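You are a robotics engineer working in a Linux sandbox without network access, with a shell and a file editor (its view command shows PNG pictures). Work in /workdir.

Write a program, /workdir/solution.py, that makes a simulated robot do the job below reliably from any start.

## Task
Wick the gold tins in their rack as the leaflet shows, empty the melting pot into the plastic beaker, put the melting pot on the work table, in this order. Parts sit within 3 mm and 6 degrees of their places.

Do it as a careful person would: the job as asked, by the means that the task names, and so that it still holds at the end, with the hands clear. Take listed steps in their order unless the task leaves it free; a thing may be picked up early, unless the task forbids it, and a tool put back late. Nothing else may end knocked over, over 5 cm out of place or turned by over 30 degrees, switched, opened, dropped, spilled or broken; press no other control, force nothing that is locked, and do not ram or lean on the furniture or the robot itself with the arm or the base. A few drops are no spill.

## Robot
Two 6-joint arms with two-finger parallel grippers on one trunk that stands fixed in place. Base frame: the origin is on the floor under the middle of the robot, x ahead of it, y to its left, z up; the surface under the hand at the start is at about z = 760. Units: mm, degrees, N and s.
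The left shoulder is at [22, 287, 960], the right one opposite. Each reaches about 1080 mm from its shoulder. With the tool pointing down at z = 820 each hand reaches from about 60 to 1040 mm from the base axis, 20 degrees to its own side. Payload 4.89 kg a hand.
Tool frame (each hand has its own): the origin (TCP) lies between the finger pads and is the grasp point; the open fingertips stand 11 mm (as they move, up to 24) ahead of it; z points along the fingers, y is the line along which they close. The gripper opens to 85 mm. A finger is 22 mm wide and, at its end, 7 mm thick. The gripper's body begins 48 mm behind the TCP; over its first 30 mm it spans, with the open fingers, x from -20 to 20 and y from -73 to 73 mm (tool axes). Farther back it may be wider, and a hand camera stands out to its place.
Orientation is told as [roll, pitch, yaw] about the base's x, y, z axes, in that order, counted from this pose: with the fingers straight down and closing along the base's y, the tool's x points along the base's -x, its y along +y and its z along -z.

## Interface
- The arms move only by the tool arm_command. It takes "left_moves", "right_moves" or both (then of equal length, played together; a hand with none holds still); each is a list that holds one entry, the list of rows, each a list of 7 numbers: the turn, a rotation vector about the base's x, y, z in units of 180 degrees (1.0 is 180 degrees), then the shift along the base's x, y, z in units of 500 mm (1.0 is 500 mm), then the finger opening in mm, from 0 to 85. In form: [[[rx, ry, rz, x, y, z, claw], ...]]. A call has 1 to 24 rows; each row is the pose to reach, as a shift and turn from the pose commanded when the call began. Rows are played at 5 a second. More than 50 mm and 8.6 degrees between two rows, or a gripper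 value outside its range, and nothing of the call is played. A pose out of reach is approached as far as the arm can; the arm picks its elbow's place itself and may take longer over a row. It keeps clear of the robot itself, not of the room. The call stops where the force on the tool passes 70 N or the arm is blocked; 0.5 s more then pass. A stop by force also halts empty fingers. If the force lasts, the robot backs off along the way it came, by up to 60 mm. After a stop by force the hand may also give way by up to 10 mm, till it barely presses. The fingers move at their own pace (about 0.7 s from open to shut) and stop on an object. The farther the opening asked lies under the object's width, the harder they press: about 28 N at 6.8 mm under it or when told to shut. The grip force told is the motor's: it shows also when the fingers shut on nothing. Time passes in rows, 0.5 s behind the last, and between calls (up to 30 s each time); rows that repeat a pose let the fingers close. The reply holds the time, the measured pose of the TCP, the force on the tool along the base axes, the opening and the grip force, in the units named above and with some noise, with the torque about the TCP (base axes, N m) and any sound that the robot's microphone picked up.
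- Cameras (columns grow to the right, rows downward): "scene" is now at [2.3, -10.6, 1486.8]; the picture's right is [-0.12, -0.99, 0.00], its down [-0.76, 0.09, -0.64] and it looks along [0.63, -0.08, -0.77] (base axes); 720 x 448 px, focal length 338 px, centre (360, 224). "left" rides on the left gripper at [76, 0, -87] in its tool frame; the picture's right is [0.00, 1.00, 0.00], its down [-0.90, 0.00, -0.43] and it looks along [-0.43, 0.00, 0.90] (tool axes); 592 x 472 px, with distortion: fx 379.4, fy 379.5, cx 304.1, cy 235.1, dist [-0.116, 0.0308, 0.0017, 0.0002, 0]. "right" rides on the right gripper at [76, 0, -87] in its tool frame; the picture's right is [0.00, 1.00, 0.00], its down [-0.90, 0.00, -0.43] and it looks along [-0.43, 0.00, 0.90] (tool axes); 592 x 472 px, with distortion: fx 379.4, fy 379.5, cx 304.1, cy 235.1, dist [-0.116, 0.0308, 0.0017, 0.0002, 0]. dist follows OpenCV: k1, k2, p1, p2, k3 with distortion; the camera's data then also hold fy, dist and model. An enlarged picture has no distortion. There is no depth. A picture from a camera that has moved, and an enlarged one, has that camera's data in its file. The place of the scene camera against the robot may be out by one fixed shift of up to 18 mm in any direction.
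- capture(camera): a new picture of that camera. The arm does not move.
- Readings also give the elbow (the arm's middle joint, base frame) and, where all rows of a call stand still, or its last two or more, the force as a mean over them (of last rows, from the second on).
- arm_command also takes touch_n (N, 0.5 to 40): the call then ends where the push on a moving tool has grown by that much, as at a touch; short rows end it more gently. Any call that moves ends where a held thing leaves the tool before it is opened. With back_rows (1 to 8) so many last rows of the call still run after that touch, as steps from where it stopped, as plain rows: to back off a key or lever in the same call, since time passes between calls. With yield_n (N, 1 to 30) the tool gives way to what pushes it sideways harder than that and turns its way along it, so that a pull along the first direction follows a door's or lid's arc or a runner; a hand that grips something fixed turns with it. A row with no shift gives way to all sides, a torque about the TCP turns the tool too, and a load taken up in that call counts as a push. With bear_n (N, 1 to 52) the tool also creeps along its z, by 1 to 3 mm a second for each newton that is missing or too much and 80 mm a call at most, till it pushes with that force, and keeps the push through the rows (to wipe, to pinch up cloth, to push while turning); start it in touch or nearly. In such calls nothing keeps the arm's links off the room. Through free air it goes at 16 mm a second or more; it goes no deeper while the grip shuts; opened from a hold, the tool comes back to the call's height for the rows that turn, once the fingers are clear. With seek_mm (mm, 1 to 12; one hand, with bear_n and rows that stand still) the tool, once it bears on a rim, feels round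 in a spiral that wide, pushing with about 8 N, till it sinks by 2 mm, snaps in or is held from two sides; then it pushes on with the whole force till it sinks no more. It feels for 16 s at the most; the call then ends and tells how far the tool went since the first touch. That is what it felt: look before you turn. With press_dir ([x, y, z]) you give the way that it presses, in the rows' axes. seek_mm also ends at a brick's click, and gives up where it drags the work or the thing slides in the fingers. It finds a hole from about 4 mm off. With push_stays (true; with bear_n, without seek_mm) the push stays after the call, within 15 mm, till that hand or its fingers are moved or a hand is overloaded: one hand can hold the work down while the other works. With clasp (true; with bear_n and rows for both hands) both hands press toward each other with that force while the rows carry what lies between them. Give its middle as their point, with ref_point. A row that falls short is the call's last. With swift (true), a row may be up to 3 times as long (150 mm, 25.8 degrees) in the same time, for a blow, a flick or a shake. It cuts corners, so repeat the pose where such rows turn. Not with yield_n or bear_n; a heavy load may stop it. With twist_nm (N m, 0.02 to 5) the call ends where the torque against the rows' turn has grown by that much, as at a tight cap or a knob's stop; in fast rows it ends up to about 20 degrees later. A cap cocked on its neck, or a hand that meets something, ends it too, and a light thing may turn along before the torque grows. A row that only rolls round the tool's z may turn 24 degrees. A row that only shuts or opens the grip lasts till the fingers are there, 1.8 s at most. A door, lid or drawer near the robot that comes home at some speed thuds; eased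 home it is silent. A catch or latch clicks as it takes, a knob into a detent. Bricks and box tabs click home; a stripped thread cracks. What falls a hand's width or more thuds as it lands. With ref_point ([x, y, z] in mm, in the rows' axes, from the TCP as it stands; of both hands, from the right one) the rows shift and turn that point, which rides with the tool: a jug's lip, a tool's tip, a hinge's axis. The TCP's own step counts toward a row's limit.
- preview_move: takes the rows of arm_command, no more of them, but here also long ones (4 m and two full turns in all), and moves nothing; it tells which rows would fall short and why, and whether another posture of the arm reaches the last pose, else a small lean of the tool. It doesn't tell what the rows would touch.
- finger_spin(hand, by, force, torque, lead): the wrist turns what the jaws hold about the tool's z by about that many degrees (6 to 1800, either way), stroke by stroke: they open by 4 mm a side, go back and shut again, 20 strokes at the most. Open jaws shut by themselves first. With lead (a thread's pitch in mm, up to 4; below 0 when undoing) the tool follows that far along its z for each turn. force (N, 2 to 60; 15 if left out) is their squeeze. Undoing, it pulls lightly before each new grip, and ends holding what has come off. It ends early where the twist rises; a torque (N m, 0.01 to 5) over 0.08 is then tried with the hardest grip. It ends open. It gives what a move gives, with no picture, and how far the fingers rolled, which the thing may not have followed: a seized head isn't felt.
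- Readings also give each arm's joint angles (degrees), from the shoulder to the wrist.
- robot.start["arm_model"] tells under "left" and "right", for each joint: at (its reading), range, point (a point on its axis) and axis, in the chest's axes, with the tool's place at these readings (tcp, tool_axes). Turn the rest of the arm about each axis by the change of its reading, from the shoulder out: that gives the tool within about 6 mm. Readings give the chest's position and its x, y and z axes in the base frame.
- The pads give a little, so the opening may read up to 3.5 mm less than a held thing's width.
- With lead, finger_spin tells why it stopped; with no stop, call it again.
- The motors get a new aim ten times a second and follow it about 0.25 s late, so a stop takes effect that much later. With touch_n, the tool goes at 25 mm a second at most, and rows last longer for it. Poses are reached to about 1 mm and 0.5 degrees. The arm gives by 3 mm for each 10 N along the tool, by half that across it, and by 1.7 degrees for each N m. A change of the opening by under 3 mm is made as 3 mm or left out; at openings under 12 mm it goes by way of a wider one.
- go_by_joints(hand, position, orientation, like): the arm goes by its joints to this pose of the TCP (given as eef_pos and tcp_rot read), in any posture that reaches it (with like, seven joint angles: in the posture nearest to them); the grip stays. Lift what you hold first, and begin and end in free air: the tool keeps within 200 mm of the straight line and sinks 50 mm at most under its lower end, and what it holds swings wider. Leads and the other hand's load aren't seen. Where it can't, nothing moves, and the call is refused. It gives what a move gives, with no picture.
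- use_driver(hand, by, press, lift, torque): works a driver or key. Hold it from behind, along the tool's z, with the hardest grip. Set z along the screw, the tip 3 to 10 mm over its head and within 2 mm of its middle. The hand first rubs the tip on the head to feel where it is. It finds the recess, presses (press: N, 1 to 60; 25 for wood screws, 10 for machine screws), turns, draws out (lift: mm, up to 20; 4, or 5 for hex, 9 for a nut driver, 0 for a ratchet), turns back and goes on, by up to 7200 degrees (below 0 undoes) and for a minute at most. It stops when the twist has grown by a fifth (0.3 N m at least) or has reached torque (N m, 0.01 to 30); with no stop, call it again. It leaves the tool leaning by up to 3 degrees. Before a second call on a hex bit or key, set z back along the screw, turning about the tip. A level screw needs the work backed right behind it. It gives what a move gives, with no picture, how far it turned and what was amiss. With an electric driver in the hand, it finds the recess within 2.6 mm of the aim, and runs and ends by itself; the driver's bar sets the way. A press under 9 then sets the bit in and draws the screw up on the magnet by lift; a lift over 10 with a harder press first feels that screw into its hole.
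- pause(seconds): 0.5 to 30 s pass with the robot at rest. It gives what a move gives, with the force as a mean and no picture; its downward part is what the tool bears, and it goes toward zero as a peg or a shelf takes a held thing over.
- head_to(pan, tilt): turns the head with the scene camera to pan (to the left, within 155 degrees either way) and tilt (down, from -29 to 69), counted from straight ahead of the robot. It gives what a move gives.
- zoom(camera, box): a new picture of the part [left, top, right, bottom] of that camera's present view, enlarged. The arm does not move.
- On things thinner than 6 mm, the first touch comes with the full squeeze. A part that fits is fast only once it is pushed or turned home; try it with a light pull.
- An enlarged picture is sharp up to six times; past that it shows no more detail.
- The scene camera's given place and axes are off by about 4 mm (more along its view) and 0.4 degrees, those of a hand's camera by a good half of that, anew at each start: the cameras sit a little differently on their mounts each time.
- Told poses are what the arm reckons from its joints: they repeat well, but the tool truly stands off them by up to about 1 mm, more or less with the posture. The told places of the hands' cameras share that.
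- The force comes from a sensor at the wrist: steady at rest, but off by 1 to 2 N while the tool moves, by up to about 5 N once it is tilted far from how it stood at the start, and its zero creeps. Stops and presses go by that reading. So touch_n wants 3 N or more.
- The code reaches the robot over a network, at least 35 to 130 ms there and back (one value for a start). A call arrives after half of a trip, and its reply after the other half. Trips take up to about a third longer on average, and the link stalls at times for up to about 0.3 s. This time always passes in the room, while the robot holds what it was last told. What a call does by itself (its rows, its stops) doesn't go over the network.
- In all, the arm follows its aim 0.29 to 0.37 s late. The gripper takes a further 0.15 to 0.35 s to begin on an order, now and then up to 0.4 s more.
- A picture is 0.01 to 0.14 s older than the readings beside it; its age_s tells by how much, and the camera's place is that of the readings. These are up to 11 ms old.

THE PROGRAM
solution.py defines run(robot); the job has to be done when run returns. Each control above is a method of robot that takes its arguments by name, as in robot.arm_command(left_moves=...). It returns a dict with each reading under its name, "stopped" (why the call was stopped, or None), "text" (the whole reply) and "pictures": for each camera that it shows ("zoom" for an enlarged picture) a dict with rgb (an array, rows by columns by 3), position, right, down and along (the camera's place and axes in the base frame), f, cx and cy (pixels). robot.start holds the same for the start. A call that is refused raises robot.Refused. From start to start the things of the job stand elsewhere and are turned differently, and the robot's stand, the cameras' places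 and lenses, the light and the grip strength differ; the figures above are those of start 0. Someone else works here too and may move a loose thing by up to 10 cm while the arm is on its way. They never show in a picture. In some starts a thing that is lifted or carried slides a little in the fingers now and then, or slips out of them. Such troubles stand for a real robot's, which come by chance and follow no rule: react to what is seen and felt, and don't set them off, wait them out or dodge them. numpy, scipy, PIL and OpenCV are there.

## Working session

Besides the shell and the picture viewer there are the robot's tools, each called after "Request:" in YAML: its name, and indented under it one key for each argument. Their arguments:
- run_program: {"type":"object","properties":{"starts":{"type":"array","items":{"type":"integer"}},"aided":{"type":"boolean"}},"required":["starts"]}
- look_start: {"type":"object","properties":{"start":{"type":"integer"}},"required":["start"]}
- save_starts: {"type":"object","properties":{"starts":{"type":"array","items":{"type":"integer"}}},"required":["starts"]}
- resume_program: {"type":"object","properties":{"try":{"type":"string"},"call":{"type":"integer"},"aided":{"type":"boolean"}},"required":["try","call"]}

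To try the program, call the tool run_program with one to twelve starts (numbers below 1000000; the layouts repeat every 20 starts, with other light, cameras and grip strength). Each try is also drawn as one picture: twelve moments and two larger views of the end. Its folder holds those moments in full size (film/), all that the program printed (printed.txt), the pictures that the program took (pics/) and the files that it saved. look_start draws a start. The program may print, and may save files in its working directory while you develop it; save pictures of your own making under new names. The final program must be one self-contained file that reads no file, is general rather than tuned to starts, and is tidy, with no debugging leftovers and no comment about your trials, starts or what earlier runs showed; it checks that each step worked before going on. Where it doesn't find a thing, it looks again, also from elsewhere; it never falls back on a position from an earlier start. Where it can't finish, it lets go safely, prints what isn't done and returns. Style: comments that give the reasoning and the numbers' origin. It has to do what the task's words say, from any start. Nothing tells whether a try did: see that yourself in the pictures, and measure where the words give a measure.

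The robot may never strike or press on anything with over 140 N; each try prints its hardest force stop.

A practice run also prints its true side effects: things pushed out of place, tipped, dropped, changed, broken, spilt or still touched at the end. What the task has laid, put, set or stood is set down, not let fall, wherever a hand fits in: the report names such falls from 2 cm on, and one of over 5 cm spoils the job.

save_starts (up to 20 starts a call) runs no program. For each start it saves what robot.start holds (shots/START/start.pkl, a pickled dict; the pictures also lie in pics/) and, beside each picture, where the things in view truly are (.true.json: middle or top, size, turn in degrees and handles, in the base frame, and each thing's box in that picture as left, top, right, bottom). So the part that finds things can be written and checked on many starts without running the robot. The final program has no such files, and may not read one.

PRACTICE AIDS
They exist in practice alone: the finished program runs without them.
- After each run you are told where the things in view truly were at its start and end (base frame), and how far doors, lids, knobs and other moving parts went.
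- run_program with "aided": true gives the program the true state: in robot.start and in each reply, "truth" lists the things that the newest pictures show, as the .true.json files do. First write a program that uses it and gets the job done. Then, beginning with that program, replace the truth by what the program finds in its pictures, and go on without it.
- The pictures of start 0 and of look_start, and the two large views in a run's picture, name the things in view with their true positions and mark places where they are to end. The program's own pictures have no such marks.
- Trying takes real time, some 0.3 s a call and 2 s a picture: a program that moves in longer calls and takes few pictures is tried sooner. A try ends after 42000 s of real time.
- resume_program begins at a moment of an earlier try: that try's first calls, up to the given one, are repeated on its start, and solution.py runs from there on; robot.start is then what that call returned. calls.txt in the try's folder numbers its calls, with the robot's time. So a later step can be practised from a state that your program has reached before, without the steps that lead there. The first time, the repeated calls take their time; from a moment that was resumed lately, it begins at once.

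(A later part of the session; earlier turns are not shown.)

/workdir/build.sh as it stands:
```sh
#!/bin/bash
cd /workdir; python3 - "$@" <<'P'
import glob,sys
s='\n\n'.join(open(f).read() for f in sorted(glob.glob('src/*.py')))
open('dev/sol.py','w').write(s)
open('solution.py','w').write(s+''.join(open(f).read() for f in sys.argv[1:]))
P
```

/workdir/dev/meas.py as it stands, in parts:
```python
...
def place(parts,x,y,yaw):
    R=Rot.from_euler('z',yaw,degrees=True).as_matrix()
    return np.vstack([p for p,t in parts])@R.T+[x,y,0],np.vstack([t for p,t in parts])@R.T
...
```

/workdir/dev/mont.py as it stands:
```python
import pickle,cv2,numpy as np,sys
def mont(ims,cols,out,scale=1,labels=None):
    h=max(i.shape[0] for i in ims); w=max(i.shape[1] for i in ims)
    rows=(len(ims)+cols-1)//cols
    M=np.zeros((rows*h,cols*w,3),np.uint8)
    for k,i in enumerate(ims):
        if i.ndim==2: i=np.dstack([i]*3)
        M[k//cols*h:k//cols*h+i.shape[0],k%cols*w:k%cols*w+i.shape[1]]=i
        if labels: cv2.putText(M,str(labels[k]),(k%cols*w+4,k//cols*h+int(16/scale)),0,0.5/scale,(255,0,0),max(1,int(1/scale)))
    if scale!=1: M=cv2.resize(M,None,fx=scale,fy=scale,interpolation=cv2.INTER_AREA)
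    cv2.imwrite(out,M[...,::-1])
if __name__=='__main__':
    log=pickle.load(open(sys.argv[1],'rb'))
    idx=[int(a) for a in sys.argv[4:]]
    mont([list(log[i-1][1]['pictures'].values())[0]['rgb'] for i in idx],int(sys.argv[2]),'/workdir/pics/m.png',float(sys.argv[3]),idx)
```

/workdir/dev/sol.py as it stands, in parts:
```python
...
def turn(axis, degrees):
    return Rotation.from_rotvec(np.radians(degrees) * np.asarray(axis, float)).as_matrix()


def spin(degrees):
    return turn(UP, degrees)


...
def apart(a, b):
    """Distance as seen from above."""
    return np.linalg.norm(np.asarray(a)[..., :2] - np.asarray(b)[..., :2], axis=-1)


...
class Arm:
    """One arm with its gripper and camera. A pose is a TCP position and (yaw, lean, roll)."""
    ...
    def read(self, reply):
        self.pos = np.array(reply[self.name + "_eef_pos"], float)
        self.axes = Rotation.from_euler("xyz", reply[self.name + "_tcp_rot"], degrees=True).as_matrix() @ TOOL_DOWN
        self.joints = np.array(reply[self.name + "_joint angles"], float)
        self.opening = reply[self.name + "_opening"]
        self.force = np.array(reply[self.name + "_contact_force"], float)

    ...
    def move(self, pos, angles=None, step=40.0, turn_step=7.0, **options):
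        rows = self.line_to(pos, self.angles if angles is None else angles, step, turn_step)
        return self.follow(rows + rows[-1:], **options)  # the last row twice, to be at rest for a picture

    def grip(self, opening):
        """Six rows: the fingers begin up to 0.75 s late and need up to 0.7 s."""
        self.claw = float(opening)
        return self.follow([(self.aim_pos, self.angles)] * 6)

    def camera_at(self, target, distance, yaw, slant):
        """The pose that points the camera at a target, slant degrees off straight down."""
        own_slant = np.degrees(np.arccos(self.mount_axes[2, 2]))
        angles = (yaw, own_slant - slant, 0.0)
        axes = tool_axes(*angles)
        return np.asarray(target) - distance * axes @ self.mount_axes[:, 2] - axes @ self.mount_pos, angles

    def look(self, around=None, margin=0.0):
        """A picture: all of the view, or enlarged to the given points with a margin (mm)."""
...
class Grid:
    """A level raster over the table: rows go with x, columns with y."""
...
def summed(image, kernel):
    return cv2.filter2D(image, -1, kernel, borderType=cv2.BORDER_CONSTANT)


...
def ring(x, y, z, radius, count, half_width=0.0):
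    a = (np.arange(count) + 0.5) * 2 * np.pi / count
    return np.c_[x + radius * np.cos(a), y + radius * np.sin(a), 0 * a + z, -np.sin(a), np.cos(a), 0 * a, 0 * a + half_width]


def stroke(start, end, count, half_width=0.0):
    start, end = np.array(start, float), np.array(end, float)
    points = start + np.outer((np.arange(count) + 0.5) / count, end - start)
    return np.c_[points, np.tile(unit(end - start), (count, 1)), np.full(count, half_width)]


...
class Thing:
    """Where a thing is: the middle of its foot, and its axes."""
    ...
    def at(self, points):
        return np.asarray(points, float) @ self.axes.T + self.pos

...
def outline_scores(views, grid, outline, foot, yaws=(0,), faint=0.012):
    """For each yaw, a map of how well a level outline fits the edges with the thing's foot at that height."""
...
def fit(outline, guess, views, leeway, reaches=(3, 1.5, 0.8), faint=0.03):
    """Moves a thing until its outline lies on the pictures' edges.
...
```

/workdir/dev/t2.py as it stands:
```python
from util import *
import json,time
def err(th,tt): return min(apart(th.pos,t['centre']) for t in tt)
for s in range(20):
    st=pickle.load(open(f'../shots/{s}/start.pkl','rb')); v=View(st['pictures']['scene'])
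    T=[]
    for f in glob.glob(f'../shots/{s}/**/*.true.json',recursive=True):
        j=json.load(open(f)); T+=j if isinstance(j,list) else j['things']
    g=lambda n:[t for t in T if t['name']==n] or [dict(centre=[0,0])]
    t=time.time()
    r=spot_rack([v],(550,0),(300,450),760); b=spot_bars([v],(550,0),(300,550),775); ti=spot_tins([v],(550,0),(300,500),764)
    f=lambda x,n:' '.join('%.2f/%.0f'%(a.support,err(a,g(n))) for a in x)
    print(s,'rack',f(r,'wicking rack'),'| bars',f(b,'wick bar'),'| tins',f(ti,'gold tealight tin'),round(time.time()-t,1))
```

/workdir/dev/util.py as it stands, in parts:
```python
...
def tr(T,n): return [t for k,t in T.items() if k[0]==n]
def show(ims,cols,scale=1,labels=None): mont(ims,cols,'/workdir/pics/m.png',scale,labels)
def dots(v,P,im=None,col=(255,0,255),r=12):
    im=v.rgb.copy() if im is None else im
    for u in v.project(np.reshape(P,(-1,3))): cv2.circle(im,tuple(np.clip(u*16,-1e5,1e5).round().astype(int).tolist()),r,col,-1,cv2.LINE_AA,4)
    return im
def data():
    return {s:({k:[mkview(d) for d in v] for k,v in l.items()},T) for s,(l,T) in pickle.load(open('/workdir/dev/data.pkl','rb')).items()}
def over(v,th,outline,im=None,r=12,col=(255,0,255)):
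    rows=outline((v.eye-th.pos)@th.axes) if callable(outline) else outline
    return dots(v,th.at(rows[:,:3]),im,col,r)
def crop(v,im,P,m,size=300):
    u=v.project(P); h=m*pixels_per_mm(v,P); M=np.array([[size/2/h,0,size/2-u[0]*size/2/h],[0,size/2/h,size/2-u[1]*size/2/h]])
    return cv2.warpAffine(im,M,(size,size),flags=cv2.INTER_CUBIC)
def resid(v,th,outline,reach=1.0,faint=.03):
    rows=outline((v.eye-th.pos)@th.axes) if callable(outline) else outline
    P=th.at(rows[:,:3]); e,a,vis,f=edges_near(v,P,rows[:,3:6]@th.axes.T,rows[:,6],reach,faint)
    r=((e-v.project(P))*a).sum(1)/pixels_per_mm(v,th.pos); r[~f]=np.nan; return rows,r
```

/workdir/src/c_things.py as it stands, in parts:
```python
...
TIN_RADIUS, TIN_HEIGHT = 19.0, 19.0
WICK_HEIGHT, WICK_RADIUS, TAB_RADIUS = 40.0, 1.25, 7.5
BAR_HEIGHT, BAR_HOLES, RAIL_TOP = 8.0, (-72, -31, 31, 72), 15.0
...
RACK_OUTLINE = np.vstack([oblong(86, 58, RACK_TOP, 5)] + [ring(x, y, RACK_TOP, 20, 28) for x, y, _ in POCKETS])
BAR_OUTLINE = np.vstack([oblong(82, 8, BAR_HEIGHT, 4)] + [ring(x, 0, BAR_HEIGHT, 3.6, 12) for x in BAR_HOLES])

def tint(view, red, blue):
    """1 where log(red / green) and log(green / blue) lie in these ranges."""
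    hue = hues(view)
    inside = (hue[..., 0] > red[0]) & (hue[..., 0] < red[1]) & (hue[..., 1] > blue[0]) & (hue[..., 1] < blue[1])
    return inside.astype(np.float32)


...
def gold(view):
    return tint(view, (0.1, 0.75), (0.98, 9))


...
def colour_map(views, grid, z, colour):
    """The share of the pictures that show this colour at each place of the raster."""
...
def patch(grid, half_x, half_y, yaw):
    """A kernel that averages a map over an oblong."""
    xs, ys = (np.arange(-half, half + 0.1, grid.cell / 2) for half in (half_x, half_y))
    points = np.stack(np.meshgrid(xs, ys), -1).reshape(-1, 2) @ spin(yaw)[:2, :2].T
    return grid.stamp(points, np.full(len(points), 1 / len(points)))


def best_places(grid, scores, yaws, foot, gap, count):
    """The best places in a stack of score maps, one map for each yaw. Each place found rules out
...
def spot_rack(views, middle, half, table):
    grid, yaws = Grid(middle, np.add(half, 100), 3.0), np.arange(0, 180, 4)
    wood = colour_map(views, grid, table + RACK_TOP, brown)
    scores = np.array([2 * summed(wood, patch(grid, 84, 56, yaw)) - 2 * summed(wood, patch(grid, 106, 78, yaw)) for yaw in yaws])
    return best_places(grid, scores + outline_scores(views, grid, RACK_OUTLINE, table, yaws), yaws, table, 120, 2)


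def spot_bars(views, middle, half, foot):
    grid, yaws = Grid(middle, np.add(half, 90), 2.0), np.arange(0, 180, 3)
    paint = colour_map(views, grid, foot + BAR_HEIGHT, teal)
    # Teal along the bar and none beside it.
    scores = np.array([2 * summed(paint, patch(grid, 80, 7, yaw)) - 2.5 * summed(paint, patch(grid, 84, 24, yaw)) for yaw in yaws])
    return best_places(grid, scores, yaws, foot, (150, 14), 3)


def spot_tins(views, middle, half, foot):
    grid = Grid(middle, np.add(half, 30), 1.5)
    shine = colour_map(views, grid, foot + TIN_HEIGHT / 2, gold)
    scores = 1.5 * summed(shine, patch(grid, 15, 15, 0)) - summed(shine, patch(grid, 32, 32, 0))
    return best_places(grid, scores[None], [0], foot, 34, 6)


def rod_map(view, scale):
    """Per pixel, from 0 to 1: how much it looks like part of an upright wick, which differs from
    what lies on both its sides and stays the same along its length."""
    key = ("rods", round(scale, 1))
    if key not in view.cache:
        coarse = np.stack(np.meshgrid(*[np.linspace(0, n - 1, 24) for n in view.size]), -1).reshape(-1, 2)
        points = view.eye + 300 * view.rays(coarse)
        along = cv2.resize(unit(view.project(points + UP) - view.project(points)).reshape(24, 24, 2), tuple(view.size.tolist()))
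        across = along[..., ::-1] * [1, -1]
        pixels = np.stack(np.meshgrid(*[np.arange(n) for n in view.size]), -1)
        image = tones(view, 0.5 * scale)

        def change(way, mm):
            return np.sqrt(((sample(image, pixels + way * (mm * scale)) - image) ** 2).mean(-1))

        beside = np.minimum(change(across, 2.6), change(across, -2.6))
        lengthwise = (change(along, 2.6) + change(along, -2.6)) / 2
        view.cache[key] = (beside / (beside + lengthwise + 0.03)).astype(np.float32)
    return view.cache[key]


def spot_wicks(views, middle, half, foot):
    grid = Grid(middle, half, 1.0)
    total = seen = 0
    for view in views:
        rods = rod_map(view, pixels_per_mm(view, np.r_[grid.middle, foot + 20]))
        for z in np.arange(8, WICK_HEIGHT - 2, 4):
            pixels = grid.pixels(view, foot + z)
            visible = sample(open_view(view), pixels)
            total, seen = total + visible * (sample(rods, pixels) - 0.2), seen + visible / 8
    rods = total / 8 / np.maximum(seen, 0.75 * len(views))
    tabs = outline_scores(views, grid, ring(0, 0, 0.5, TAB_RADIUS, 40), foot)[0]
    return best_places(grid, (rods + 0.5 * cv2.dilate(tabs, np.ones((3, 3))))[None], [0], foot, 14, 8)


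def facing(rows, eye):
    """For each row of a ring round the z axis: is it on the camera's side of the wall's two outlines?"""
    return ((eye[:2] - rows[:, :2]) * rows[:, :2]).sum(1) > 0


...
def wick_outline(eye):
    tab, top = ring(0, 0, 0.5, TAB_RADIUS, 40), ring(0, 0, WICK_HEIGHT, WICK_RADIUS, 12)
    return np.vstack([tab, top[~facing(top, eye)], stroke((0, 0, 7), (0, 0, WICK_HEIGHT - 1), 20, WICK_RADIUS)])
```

View /workdir/pics/m.png

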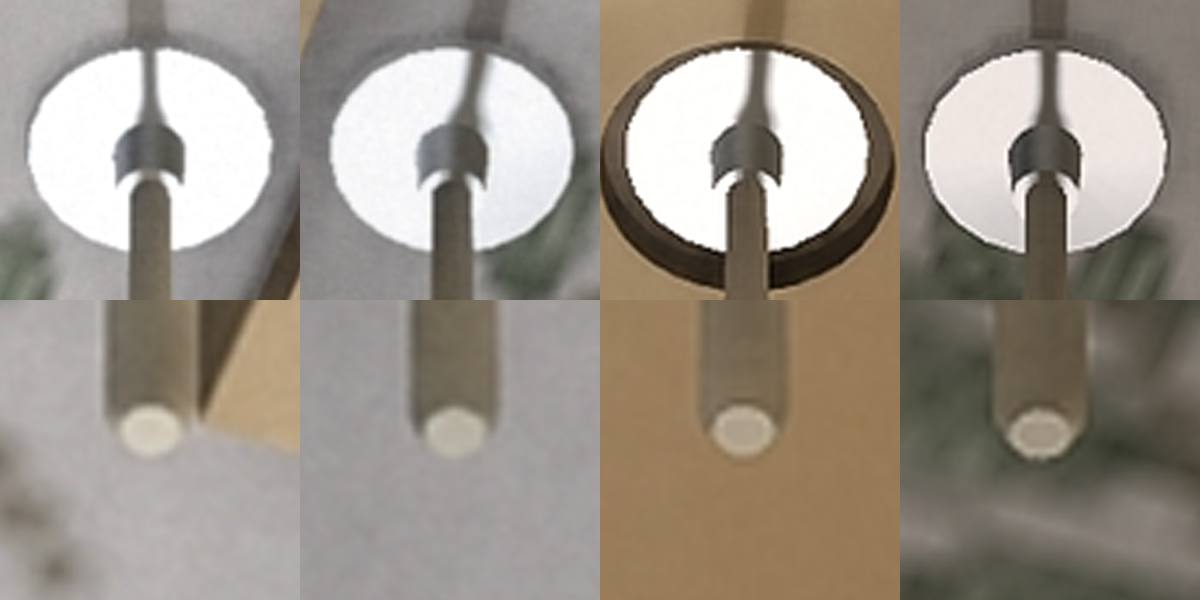

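```bash
cd /workdir; python3 - <<'E'
s=open('src/c_things.py').read()
s=s.replace('''    tab, top = ring(0, 0, 0.5, TAB_RADIUS, 40), ring(0, 0, WICK_HEIGHT, WICK_RADIUS, 12)
    return np.vstack([tab, top[~facing(top, eye)], stroke((0, 0, 7), (0, 0, WICK_HEIGHT - 1), 20, WICK_RADIUS)])
''','''    tip = ring(0, 0, WICK_HEIGHT, 0.8, 16)
    return np.vstack([TAB_OUTLINE, tip[~facing(tip, eye)], stroke((0, 0, 8), (0, 0, WICK_HEIGHT - 1), 20, WICK_RADIUS)])
''').replace("40.0, 1.25, 7.5","40.0, 1.2, 7.5").replace("ring(0, 0, 0.5, TAB_RADIUS, 40), foot","TAB_OUTLINE, foot")
s=s.replace("BAR_OUTLINE =","TAB_OUTLINE = ring(0, 0, 1.2, 7.27, 40)\nBAR_OUTLINE =")
open('src/c_things.py','w').write(s)
E
./build.sh dev/gather.py; cd dev; cat > t5.py <<'E'
from util import *
D=data(); ims=[]; R=[]
def near(th,tt,h): 
    c=min((np.array(t['centre']) for t in tt),key=lambda c:apart(c,th.pos)); return th.pos-c+[0,0,h/2]
W=[];TT=[]
for s,(l,T) in D.items():
    for v,t in zip(l['wick'],tr(T,'tabbed wick')):
        c=np.array(t['centre'])-[0,0,20]
        w=fit(wick_outline,Thing(c+[1,-1,1]),[v],(3,3,3,0,0,0)); W.append([*(w.pos-c),w.support])
    c=tr(T,'wicking rack')[0]['centre']; out=[s]
    for k in('rackR','rackL'):
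        r=spot_rack(l[k],c,40,760)[0]; r=fit(RACK_OUTLINE,r,l[k],(5,5,2,0,0,5),(5,2.5,1.2,.8))
        out+=[near(r,tr(T,'wicking rack'),61),round(r.yaw,2),round(r.support,2)]
        rows,res=resid(l[k][0],r,RACK_OUTLINE); R.append([np.nanmedian(res[:-112]),np.nanmedian(res[-112:])])
    c=np.mean([b['centre'] for b in tr(T,'wick bar')],0)
    for b in spot_bars(l['board'],c,60,775)[:2]:
        b=fit(BAR_OUTLINE,b,l['board'],(4,4,3,0,0,4)); out+=[near(b,tr(T,'wick bar'),8),round(b.support,2)]
    print(*out)
    c=np.mean([b['centre'] for b in tr(T,'gold tealight tin')],0)
    for b in spot_tins(l['tins'],c,120,764)[:4]:
        b=fit(tin_outline,b,l['tins'],(4,4,3,0,0,0)); TT.append([*near(b,tr(T,'gold tealight tin'),19),b.support])
    if len(ims)<10: ims+=[crop(v,over(v,b,tin_outline,r=6),b.pos+[0,0,10],30,300) for v in l['tins'][:2]]
print(np.mean(W,0),np.std(W,0),np.min(W,0)); print(np.mean(TT,0),np.std(TT,0),np.min(TT,0)); print(np.mean(R,0))
show(ims,5)
E
python3 t5.py
```

```text
22 [ 0.02  1.02 -0.36] 103.29 0.96 [ 1.11  0.76 -1.81] 103.25 0.97 [ 0.01 -0.34  0.02] 0.87 [ 0.1  -0.14  0.1 ] 0.89
26 [-0.06  0.13 -0.01] 6.97 0.99 [-1.01 -0.65 -1.28] 7.0 0.97 [-0.8   0.26 -0.43] 0.96 [-0.77  0.06 -0.64] 0.96
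24 [ 0.61  0.77 -0.75] 12.89 0.91 [ 1.13  0.79 -1.83] 12.96 0.99 [ 0.91  0.41 -1.75] 0.76 [ 0.94  0.09 -1.84] 0.76
25 [ 1.07 -0.31  0.29] 48.18 0.98 [ 1.94 -0.62 -1.79] 48.11 0.97 [ 0.7   0.16 -0.12] 0.9 [ 0.62  0.1  -0.01] 0.88
27 [-0.39 -0.43 -0.48] 93.95 0.97 [ 1.29 -1.82 -1.36] 93.95 0.94 [ 0.   -0.8  -0.46] 0.92 [ 0.02 -0.88 -0.63] 0.9
29 [-0.46 -0.09 -0.43] 84.54 0.96 [ 0.48 -1.36  0.14] 84.59 0.97 [-0.13 -0.22 -1.11] 0.81 [-0.13 -0.46 -1.32] 0.79
32 [-0.21  0.55 -0.11] 9.49 0.99 [ 0.9  -1.24 -1.32] 9.46 0.98 [ 0.18 -0.11 -0.73] 0.81 [ 0.19 -0.16 -0.61] 0.84
33 [-1.13  0.84 -0.95] 78.97 0.97 [ 0.16  0.81 -0.28] 79.11 0.9 [-1.21  0.79 -0.83] 0.84 [-1.17 -0.01 -1.26] 0.82
35 [-1.1   0.03  0.23] 98.75 0.96 [-0.45  0.88 -1.91] 98.84 0.97 [-0.43 -0.16  0.01] 0.88 [-0.44 -0.33 -0.07] 0.87
37 [-0.41  0.28 -0.56] 169.62 0.97 [-0.47  1.64 -0.81] 169.63 0.97 [-0.2  -0.3  -0.29] 0.88 [-0.35 -0.72 -0.34] 0.86
[ 0.09 -0.4  -0.61  0.95] [0.56 0.58 0.82 0.11] [-1.15 -1.36 -1.63  0.47]
[ 1.04 -1.33 -0.68  0.68] [1.24 2.99 1.46 0.18] [ -1.68 -10.33  -2.52   0.28]
[-0.02  0.08]
```

View /workdir/pics/m.png

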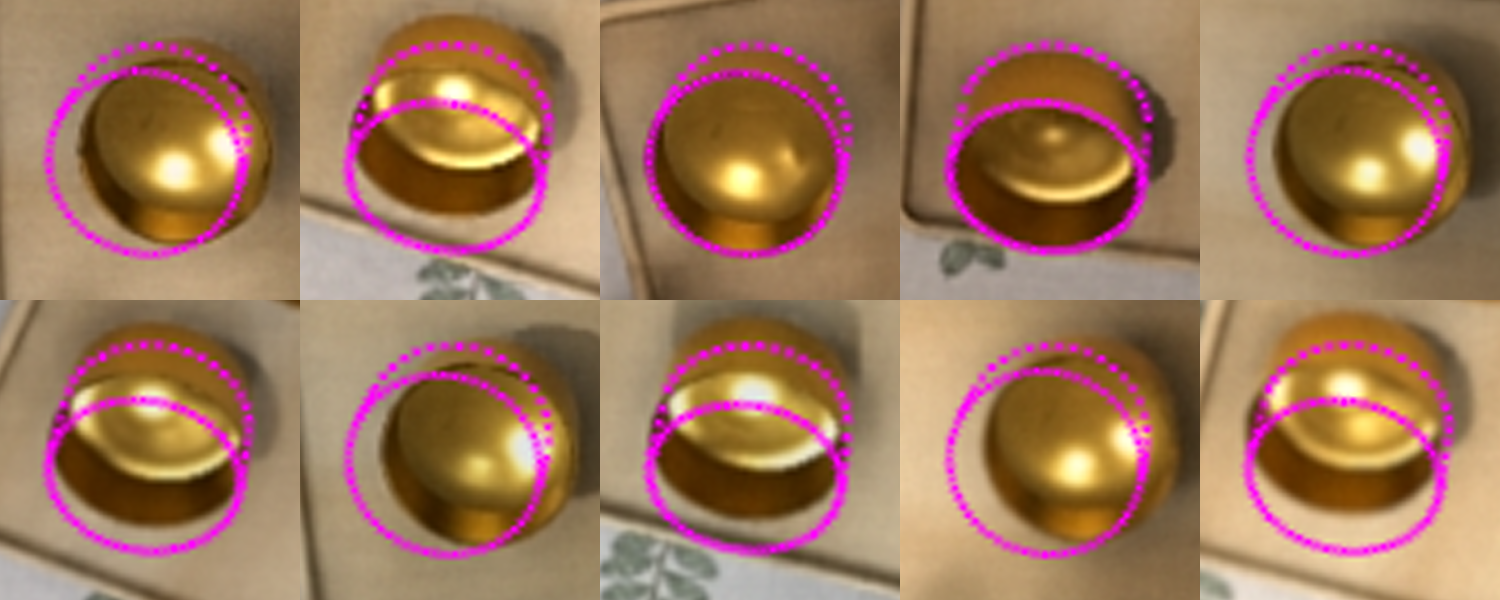

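```bash
cd /workdir; python3 - <<'E'
s=open('src/c_things.py').read()
i=s.index('def spot_tins'); j=s.index('def rod_map')
s=s[:i]+'''def spot_tins(views, middle, half, foot):
    grid = Grid(middle, np.add(half, 30), 1.25)
    shine = colour_map(views, grid, foot + TIN_HEIGHT / 2, gold)
    shine = 1.5 * summed(shine, patch(grid, 15, 15, 0)) - summed(shine, patch(grid, 32, 32, 0))
    # Highlights eat into the gold, so the rim has to tell the exact place.
    rims = outline_scores(views, grid, ring(0, 0, TIN_HEIGHT, TIN_RADIUS, 90), foot, faint=0.03)
    return best_places(grid, np.clip(shine, 0, 0.5) * (1 + 2 * rims), [0], foot, 34, 6)


'''+s[j:]
s=s.replace("return tint(view, (0.1, 0.75), (0.98, 9))","return tint(view, (0.0, 0.75), (0.95, 9))")
open('src/c_things.py','w').write(s)
E
./build.sh dev/gather.py; cd dev; python3 t5.py | tail -3; python3 t2.py | cut -d'|' -f3 | head -20; python3 - <<'E'
from util import *
D=data()
show([v.rgb for s in (22,27,33) for v in D[s][0]['beaker']]+[D[s][0]['back'][k].rgb for s,k in ((22,0),(27,1),(33,3))],3,0.85)
E
```

```text
[ 0.09 -0.4  -0.61  0.95] [0.56 0.58 0.82 0.11] [-1.15 -1.36 -1.63  0.47]
[ 0.73  0.21 -1.21  0.76] [1.02 1.03 0.72 0.06] [-1.68 -1.51 -2.58  0.65]
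[-0.02  0.08]
 tins 1.38/4 1.38/4 1.36/2 1.30/2 0.00/86 0.00/169 3.4
 tins 1.38/6 1.35/8 1.21/8 1.19/6 0.00/183 0.00/87 3.3
 tins 1.32/9 1.32/8 1.28/7 1.28/7 0.00/41 0.00/170 3.2
 tins 1.39/2 1.37/2 1.37/2 1.28/2 0.00/92 0.00/75 3.2
 tins 1.36/7 1.34/5 1.30/6 1.28/6 0.03/29 0.00/84 3.2
 tins 1.40/4 1.40/3 1.38/3 1.37/3 0.00/70 0.00/136 3.3
 tins 1.36/8 1.27/8 1.23/8 1.22/8 0.02/42 0.00/207 3.3
 tins 1.40/11 1.38/10 1.37/10 1.34/11 0.00/85 0.00/144 3.1
 tins 1.39/3 1.38/4 1.34/3 1.32/3 0.00/156 0.00/90 3.2
 tins 1.39/9 1.37/10 1.36/10 1.32/11 0.00/171 0.00/175 2.9
 tins 1.41/11 1.40/11 1.39/10 1.38/10 0.00/26 0.00/149 3.1
 tins 1.39/9 1.36/11 1.35/12 1.32/9 0.00/42 0.00/67 3.0
 tins 1.40/8 1.37/8 1.34/10 1.32/8 0.00/38 0.00/82 3.1
 tins 1.38/6 1.37/6 1.36/4 1.29/5 0.00/167 0.00/165 3.1
 tins 1.40/7 1.38/5 1.36/6 1.33/6 0.02/39 0.00/41 3.2
 tins 1.37/7 1.36/9 1.31/8 1.28/7 0.03/40 0.00/88 3.3
 tins 1.39/14 1.39/13 1.36/14 1.34/14 0.01/47 0.00/78 3.3
 tins 1.42/7 1.41/6 1.40/6 1.32/5 0.00/28 0.00/28 3.3
 tins 1.39/5 1.39/4 1.36/5 1.35/4 0.00/34 0.00/121 3.3
 tins 1.42/6 1.37/6 1.37/7 1.28/7 0.00/57 0.00/143 3.3
```

View /workdir/pics/m.png

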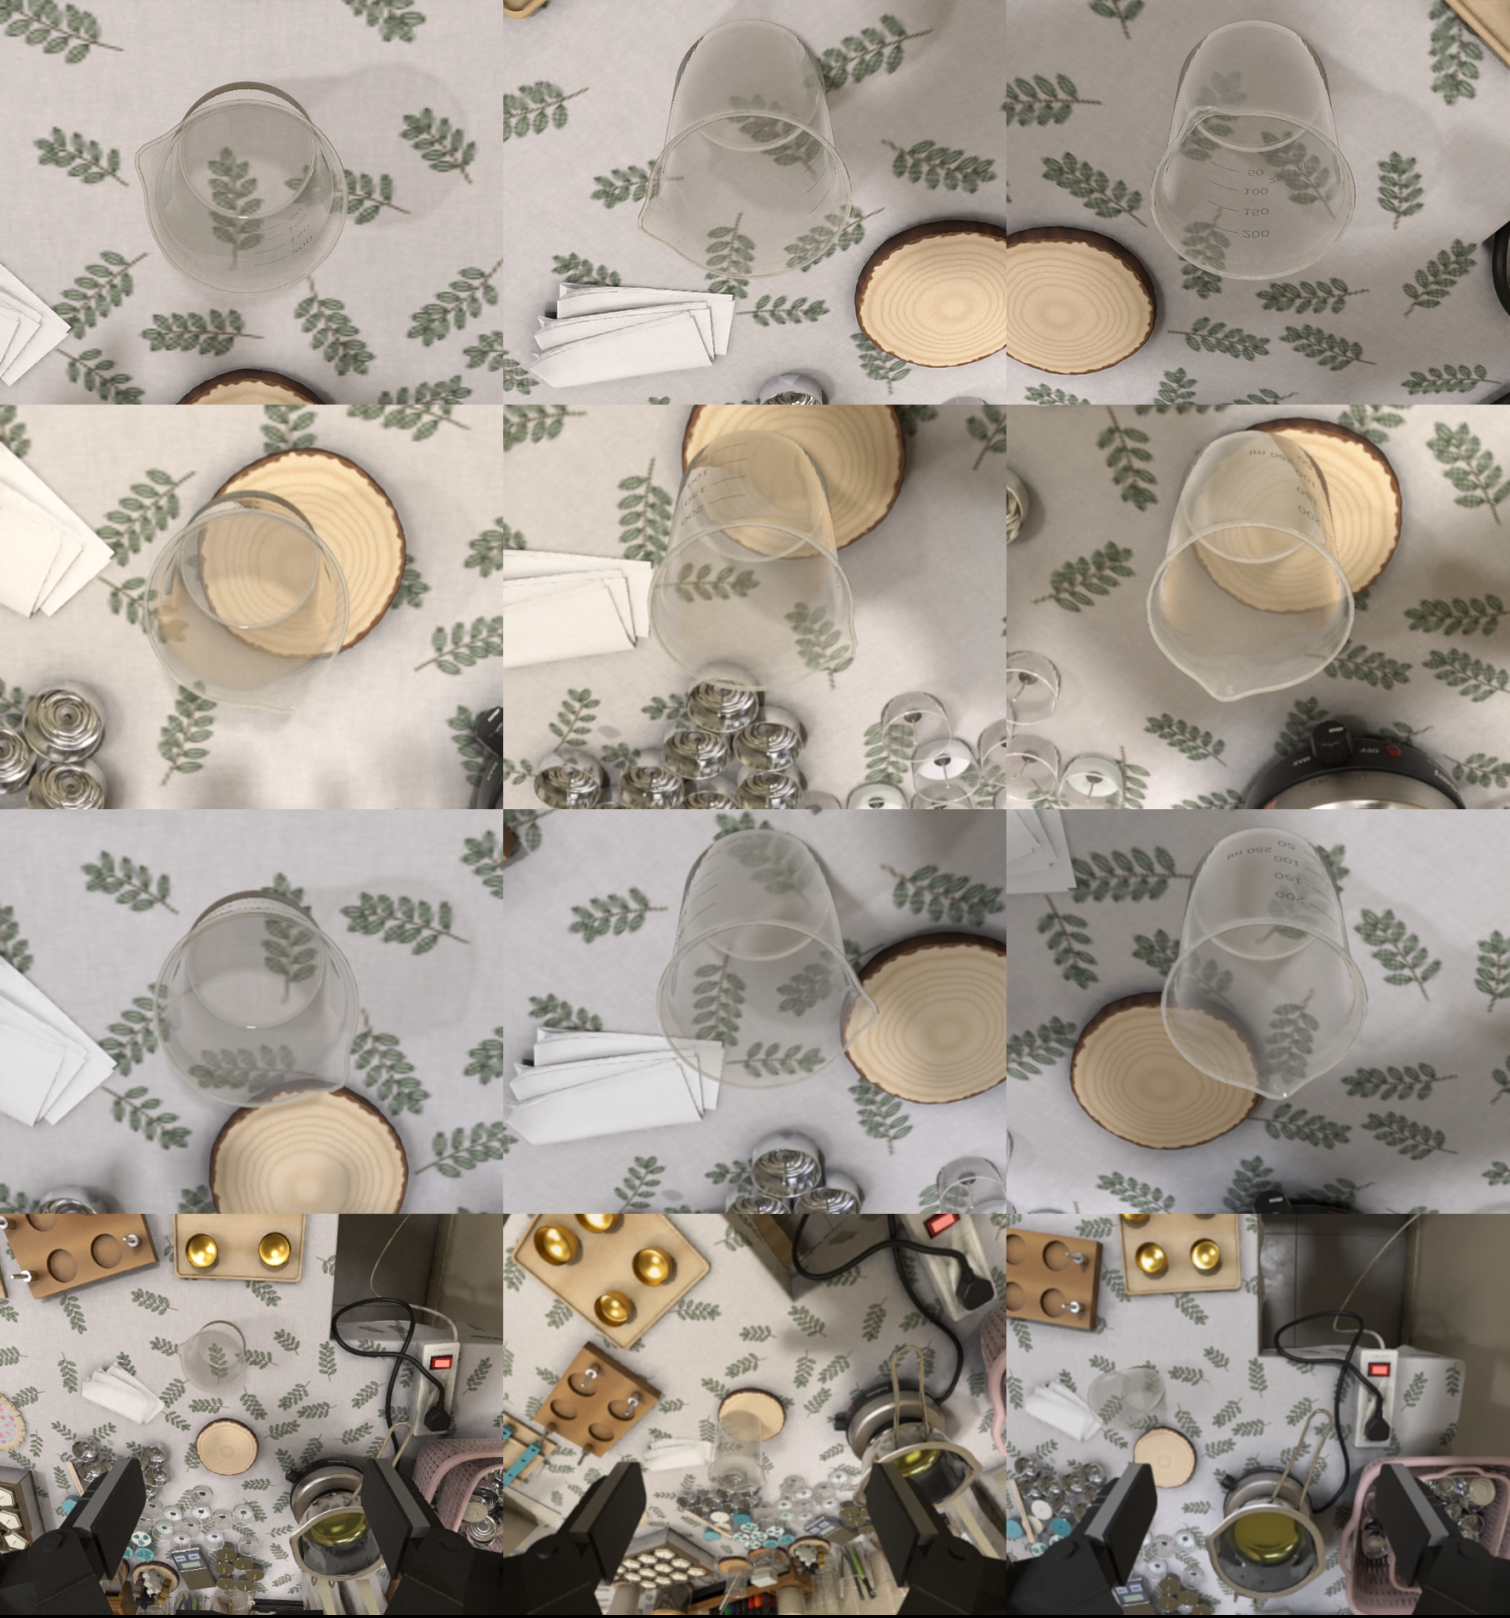

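```bash
cd /workdir/dev; cat > t6.py <<'E'
from util import *
D=data(); ims=[]
for s,(l,T) in D.items():
    t=tr(T,'plastic beaker')[0]; c=np.array(t['centre']); V=l['beaker']
    g=Grid(c,60,.8); best=[]
    for z in (c[2]+43,c[2]+45,c[2]+47):
        for r in (33,34,35):
            sc=outline_scores(V,g,ring(0,0,0,r,200),z,faint=.006)[0]; at=np.unravel_index(sc.argmax(),sc.shape); best.append((sc[at],r,*g.xy[at],z))
    b=max(best); th=Thing(b[2:])
    r0=b[1]
    for k in range(3):
        o=ring(0,0,0,r0,90,.8); th=fit(o,th,V,(2,2,2,5,5,0),(2,1),.015)
        r0-=np.nanmedian([resid(v,th,o,1,.015)[1] for v in V])
    print(s,c,t['size'],np.round(b[:2],2),th.pos-c,round(th.tilt,1),round(r0,2),round(th.support,2))
    if len(ims)<6: ims+=[crop(v,over(v,th,ring(0,0,0,r0,30),dots(v,th.at(ring(0,0,-88,28,30)[:,:3]),None,(0,0,255)),r=12),th.pos-[0,0,25],65,500) for v in V[:2]]
show(ims,3)
E
python3 t6.py
```

```text
22 [602.  47. 805.] [73.0, 71.0, 91.0] [ 0.71 35.  ] [-0.08  1.14 44.89] 1.5 35.06 0.69
26 [614.  31. 810.] [73.0, 71.0, 91.0] [ 0.62 35.  ] [-11.49  -2.25  41.05] 2.9 34.9 0.52
24 [733. 152. 805.] [73.0, 71.0, 91.0] [ 0.67 35.  ] [ 0.33  0.27 45.84] 2.9 35.22 0.72
25 [528. 195. 805.] [73.0, 71.0, 91.0] [ 0.71 35.  ] [ 0.79 -0.66 44.87] 1.6 35.27 0.66
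27 [742. 174. 816.] [73.0, 71.0, 91.0] [ 0.71 35.  ] [ 0.77 -0.82 45.61] 1.5 35.01 0.66
29 [635.  44. 805.] [73.0, 71.0, 91.0] [ 0.72 35.  ] [-0.24 -1.18 46.49] 1.7 35.15 0.71
32 [585. 121. 810.] [73.0, 71.0, 91.0] [ 0.52 35.  ] [-8.02 -6.56 40.83] 1.3 34.96 0.56
33 [691.  26. 805.] [73.0, 71.0, 91.0] [ 0.71 35.  ] [-1.79  0.63 46.2 ] 2.1 35.0 0.67
35 [635. 116. 816.] [73.0, 71.0, 91.0] [ 0.68 35.  ] [-1.1   2.17 45.13] 1.7 35.14 0.69
37 [620. 337. 805.] [73.0, 71.0, 91.0] [ 0.64 35.  ] [-0.71  2.67 44.88] 1.9 35.07 0.73
```

View /workdir/pics/m.png

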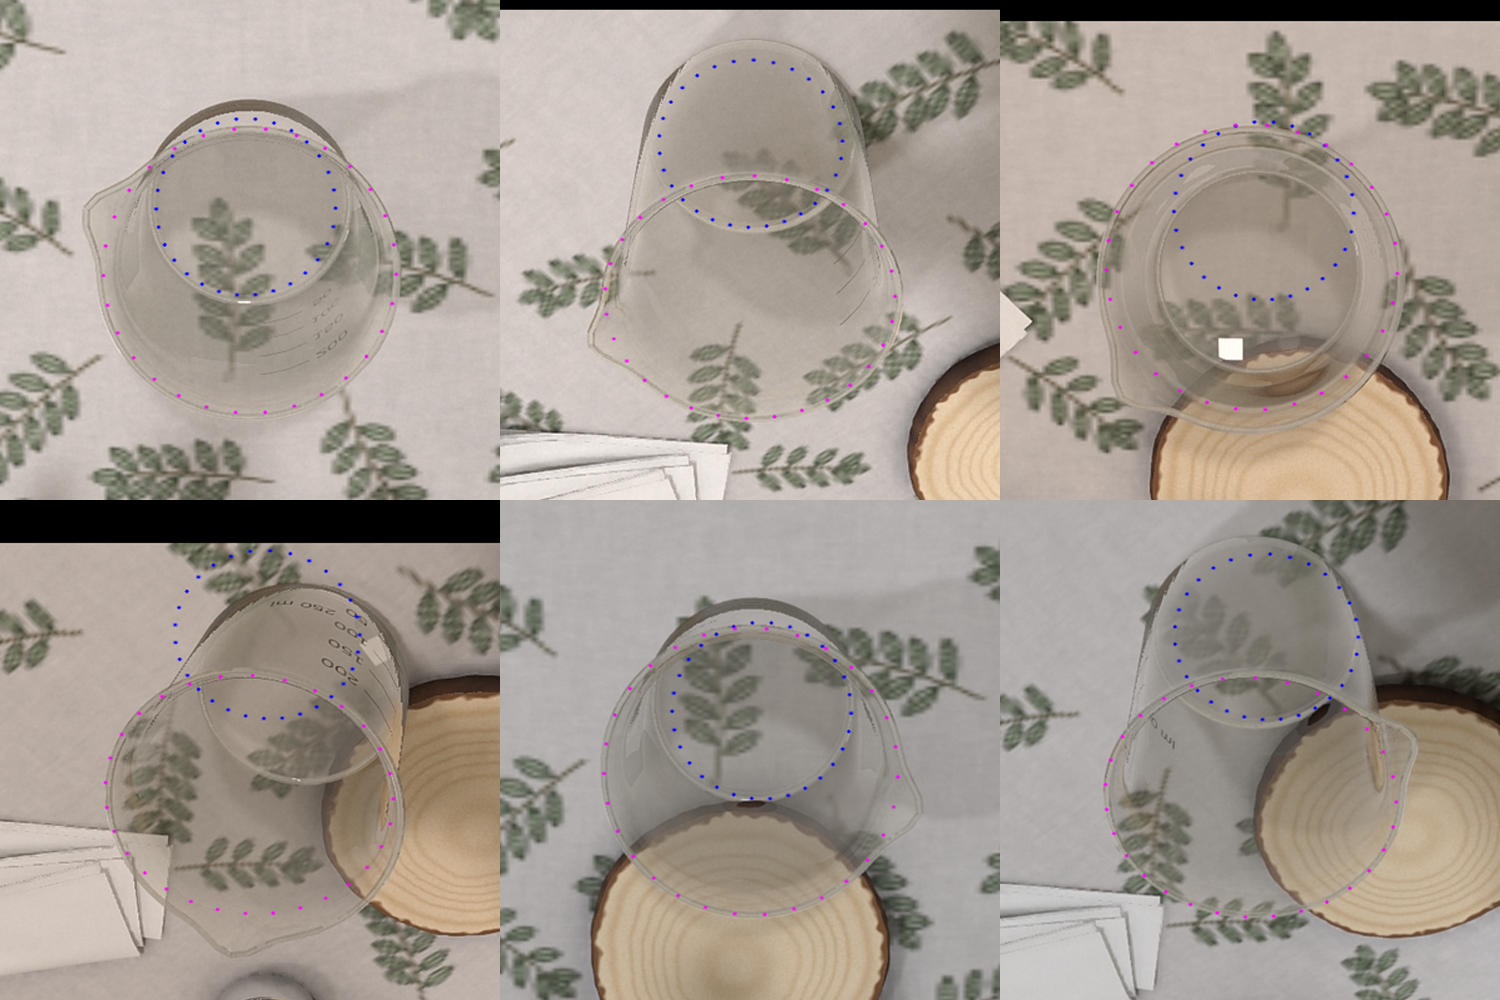

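```bash
cd /workdir; cat >> src/c_things.py <<'E'


# The beaker and the pot are told by the middle of their rims; the pot's x points away from its handle.
BEAKER_HEIGHT, BEAKER_RADIUS = 90.0, 35.0
POT_DEPTH, POT_RADIUS, POT_LIP, HANDLE_END, HOT_PLATE = 60.0, 68.5, 62.0, 190.0, 72.0
BEAKER_OUTLINE = np.vstack([ring(0, 0, 0, BEAKER_RADIUS, 90, 0.8), ring(0, 0, 2 - BEAKER_HEIGHT, 30, 40, 0.6)])
POT_RIM = np.vstack([ring(0, 0, 0, radius, 120) for radius in (60.5, POT_RADIUS)])
POT_RIM = POT_RIM[np.abs(POT_RIM[:, 0]) > 32]  # the spouts at both sides aren't round
HANDLE = np.vstack([stroke((-a, side * wide, 0), (-b, side * narrow, 0), 16, 1.5)
                    for side in (-1, 1) for a, b, wide, narrow in ((75, 143, 15.4, 11), (143, 176, 11, 11))])
POT_OUTLINE = np.vstack([POT_RIM, HANDLE])


def spot_beaker(views, middle, half, table):
    """It may stand on the table, on a coaster 11 mm thick, or aslant on both."""
    grid, found = Grid(middle, np.add(half, 40), 1.2), []
    for rim in table + BEAKER_HEIGHT + np.array([0, 5, 11]):
        scores = outline_scores(views, grid, ring(0, 0, 0, BEAKER_RADIUS, 180), rim, faint=0.006)
        found += best_places(grid, scores, [0], rim, 30, 3)
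    return distinct(found, 30)


def fit_beaker(guess, views):
    leans = [np.eye(3)] + [turn(spin(way)[:, 0], 12) for way in range(0, 360, 60)]
    fits = [fit(BEAKER_OUTLINE, Thing(guess.pos, axes), views, (4, 4, 4, 6, 6, 0), (5, 2.5, 1.2), 0.015) for axes in leans]
    return max(fits, key=lambda beaker: beaker.support)


def spot_pot(views, middle, half, rim):
    grid, yaws = Grid(middle, np.add(half, 70), 2.0), np.arange(-90, 91, 1.5)
    bowls = best_places(grid, outline_scores(views, grid, POT_RIM, rim, (0, 90)), (0, 0), rim, 50, 3)
    found = []
    for bowl in bowls:
        near = Grid(bowl.pos, HANDLE_END + 10, 1.5)
        scores = outline_scores(views, near, POT_OUTLINE, rim, yaws)
        found += best_places(near, np.where(apart(near.xy, bowl.pos) < 8, scores, -1), yaws, rim, 50, 1)
    return distinct(found, 50)


def distinct(things, gap):
    """The best first, without those that lie within gap mm of a better one."""
    kept = []
    for thing in sorted(things, key=lambda thing: -thing.support):
        if all(apart(thing.pos, other.pos) > gap for other in kept):
            kept.append(thing)
    return kept
E
./build.sh dev/gather.py; cd dev; cat > t7.py <<'E'
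from util import *
import time
D=data(); ims=[]
for s,(l,T) in D.items():
    t0=time.time(); c=np.array(tr(T,'plastic beaker')[0]['centre']); 
    B=spot_beaker(l['back'],(660,170),260,759); t1=time.time()
    b=fit_beaker(B[0],l['beaker']); t2=time.time()
    p=tr(T,'melting pot')[0]; yaw=[v for k,v in p.items() if 'turn' in k or 'yaw' in k][0]+90; pc=np.array(p['centre'])+spin(yaw)@[46,0,28]
    P=spot_pot(l['back'],(760,300),250,891); t3=time.time(); q=fit(POT_OUTLINE,P[0],l['back'],(4,4,3,0,0,3))
    S=spot_pot(l['scene'],(760,300),250,892)
    print(s,' '.join('%.2f/%.0f'%(a.support,apart(a.pos,c)) for a in B[:3]),b.pos-c,round(b.tilt,1),round(b.support,2),'|',' '.join('%.2f/%.0f'%(a.support,apart(a.pos,pc)) for a in P),q.pos-pc,round(q.yaw-yaw,1),round(q.support,2),'|',' '.join('%.2f/%.0f'%(a.support,apart(a.pos,pc)) for a in S),np.diff([t0,t1,t2,t3]).round(1))
    v=l['back'][3]
    if len(ims)<3: ims+=[crop(v,over(v,q,POT_OUTLINE,r=6),q.at([-60,0,0]),150,500)]
show(ims,3)
E
python3 t7.py
```

```text
22 0.60/1 0.43/291 0.31/254 [-0.13  1.14 44.97] 1.3 0.65 | 0.80/4 0.26/151 0.20/331 [ 3.82 -2.86 -0.73] -0.9 0.55 | 0.65/34 0.46/370 0.44/164 [0.6 0.5 6.9]
26 0.58/11 0.48/234 0.33/204 [-11.02  -2.2   43.75] 10.4 0.58 | 0.81/4 0.25/127 0.25/130 [ 2.7  -1.55  0.45] 0.8 0.68 | 0.79/24 0.22/279 0.20/313 [0.6 0.4 6.4]
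24 0.59/1 0.48/244 0.32/210 [ 0.14  0.1  45.48] 1.5 0.56 | 0.81/6 0.22/164 [ 5.43 -0.43  0.63] 0.8 0.71 | 0.68/9 0.40/114 0.34/140 [0.6 0.4 6.2]
25 0.61/2 0.47/291 0.31/356 [ 0.43 -0.49 45.18] 1.2 0.58 | 0.84/6 0.32/170 [ 5.98 -1.51  0.81] 0.9 0.61 | 0.78/18 0.26/370 0.20/430 [0.5 0.4 6.7]
27 0.50/1 0.48/216 0.33/186 [ 0.79 -1.01 45.7 ] 1.7 0.61 | 0.80/6 0.26/55 0.24/160 [ 5.93 -3.19  0.08] 0.2 0.57 | 0.73/14 0.50/224 0.39/114 [0.6 0.5 6.5]
29 0.60/3 0.46/309 0.32/105 [-0.38 -1.34 46.64] 1.2 0.61 | 0.82/7 0.34/175 0.27/152 [ 5.19 -2.13  1.18] 0.7 0.63 | 0.63/15 0.35/246 0.34/218 [0.6 0.5 6.8]
32 0.55/10 0.52/228 0.40/257 [-7.93 -5.28 44.33] 11.8 0.63 | 0.82/6 0.32/175 [ 5.11 -1.05  0.47] 0.8 0.62 | 0.77/20 0.51/225 0.34/90 [0.5 0.4 5.5]
33 0.52/1 0.48/267 0.36/236 [-1.85  1.02 46.21] 1.1 0.61 | 0.81/4 0.30/171 [ 4.98 -0.56  0.77] 0.2 0.61 | 0.70/12 0.43/110 0.34/284 [0.5 0.4 5.7]
35 0.53/233 0.53/3 0.34/184 [135.25 188.16  44.03] 20.5 0.19 | 0.85/4 0.32/175 [3.93 0.57 0.63] 0.6 0.64 | 0.79/6 0.38/238 0.21/297 [0.5 0.3 5.7]
37 0.69/2 0.46/295 0.32/262 [-1.26  1.56 45.86] 0.9 0.57 | 0.80/7 0.23/128 0.20/143 [4.95 0.82 0.6 ] 0.4 0.64 | 0.69/2 0.40/141 0.25/338 [0.6 0.5 6.5]
```

View /workdir/pics/m.png

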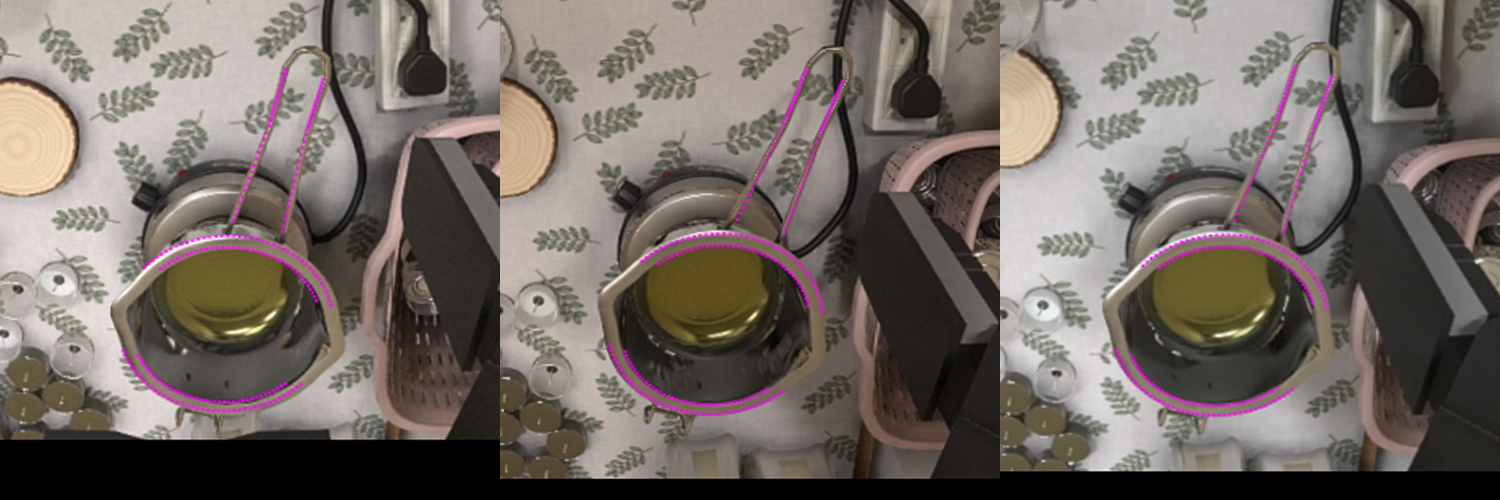

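```bash
cd /workdir; cat > dev/hand.py <<'E'

def run(robot):
    import pickle
    L,R=Arm(robot,'left'),Arm(robot,'right')
    log={'v':[],'p':[]}
    R.move([450,-150,1150],(0,0,0))
    L.move(*L.camera_at([450,-150,1250],420,-90,88))
    for yaw,op in ((0,85),(-90,85),(-90,20),(-90,0),(-90,40)):
        R.move([450,-150,1150],(yaw,0,0)); R.grip(op)
        log['v'].append(L.look().__dict__); 
        log['p'].append(dict(pos=R.pos,axes=R.axes,op=R.opening,joints=R.joints))
    pickle.dump((log,{}),open('log.pkl','wb'))
E
./build.sh dev/hand.py
```

```text
(no output)
```

Request:
run_program:
  starts: [0]
  aided: true

```text
start 0: the program ran to its end; ended at 30 s after 18 calls; force stops 0; side effects: none; picture: runs/012_start0/film.png
truly, at the start (base frame, mm): wicking rack middle [471.0, -126.0, 790.0], turned 137.0 degrees; gold tealight tin middle [491.0, 116.0, 773.0], turned -90.0 degrees; gold tealight tin middle [512.0, 23.0, 773.0], turned -125.0 degrees; gold tealight tin middle [432.0, 132.0, 773.0], turned -157.0 degrees; gold tealight tin middle [419.0, 44.0, 773.0], turned -90.0 degrees; tabbed wick middle [540.0, -317.0, 780.0], turned -88.0 degrees; tabbed wick middle [359.0, -425.0, 780.0], turned -7.0 degrees; tabbed wick middle [362.0, -381.0, 780.0], turned 40.0 degrees; tabbed wick middle [360.0, -296.0, 780.0], turned 105.0 degrees; wick bar middle [455.0, -335.0, 779.0], turned -90.0 degrees; wick bar middle [505.0, -335.0, 779.0], turned -90.0 degrees; melting pot middle [760.0, 220.0, 864.0], turned -110.0 degrees; plastic beaker middle [740.0, 40.0, 816.0], turned 63.0 degrees; work table top [765.0, -422.0, 760.0], turned -90.0 degrees; tin board middle [455.0, 80.0, 764.0], turned -90.0 degrees; wicking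 leaflet middle [526.0, -664.0, 893.0], turned -81.0 degrees
truly, at the end (base frame, mm): wicking rack middle [471.0, -126.0, 790.0], turned 137.0 degrees; gold tealight tin middle [491.0, 116.0, 773.0], turned -90.0 degrees; gold tealight tin middle [512.0, 23.0, 773.0], turned -125.0 degrees; gold tealight tin middle [432.0, 132.0, 773.0], turned -157.0 degrees; gold tealight tin middle [419.0, 44.0, 773.0], turned -90.0 degrees; tabbed wick middle [540.0, -317.0, 780.0], turned -88.0 degrees; tabbed wick middle [359.0, -425.0, 780.0], turned -7.0 degrees; tabbed wick middle [362.0, -381.0, 780.0], turned 40.0 degrees; tabbed wick middle [360.0, -296.0, 780.0], turned 105.0 degrees; wick bar middle [455.0, -335.0, 779.0], turned -90.0 degrees; wick bar middle [505.0, -335.0, 779.0], turned -90.0 degrees; melting pot middle [760.0, 220.0, 864.0], turned -110.0 degrees; plastic beaker middle [740.0, 40.0, 816.0], turned 63.0 degrees; work table top [765.0, -422.0, 760.0], turned -90.0 degrees; wick board middle [450.0, -335.0, 767.0], turned -90.0 degrees; paper tissue middle [674.0, -102.0, 765.0], its own corners [[688.0, -54.0, 762.0], [684.0, -53.0, 762.0], [684.0, -54.0, 763.0], [688.0, -55.0, 764.0]], 28% lying open
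truly, parts that move: power strip switch turns from -12 (shut) to 12 (open) degrees: 12 at the start, 12 to 12 on the way, 12 at the end
```

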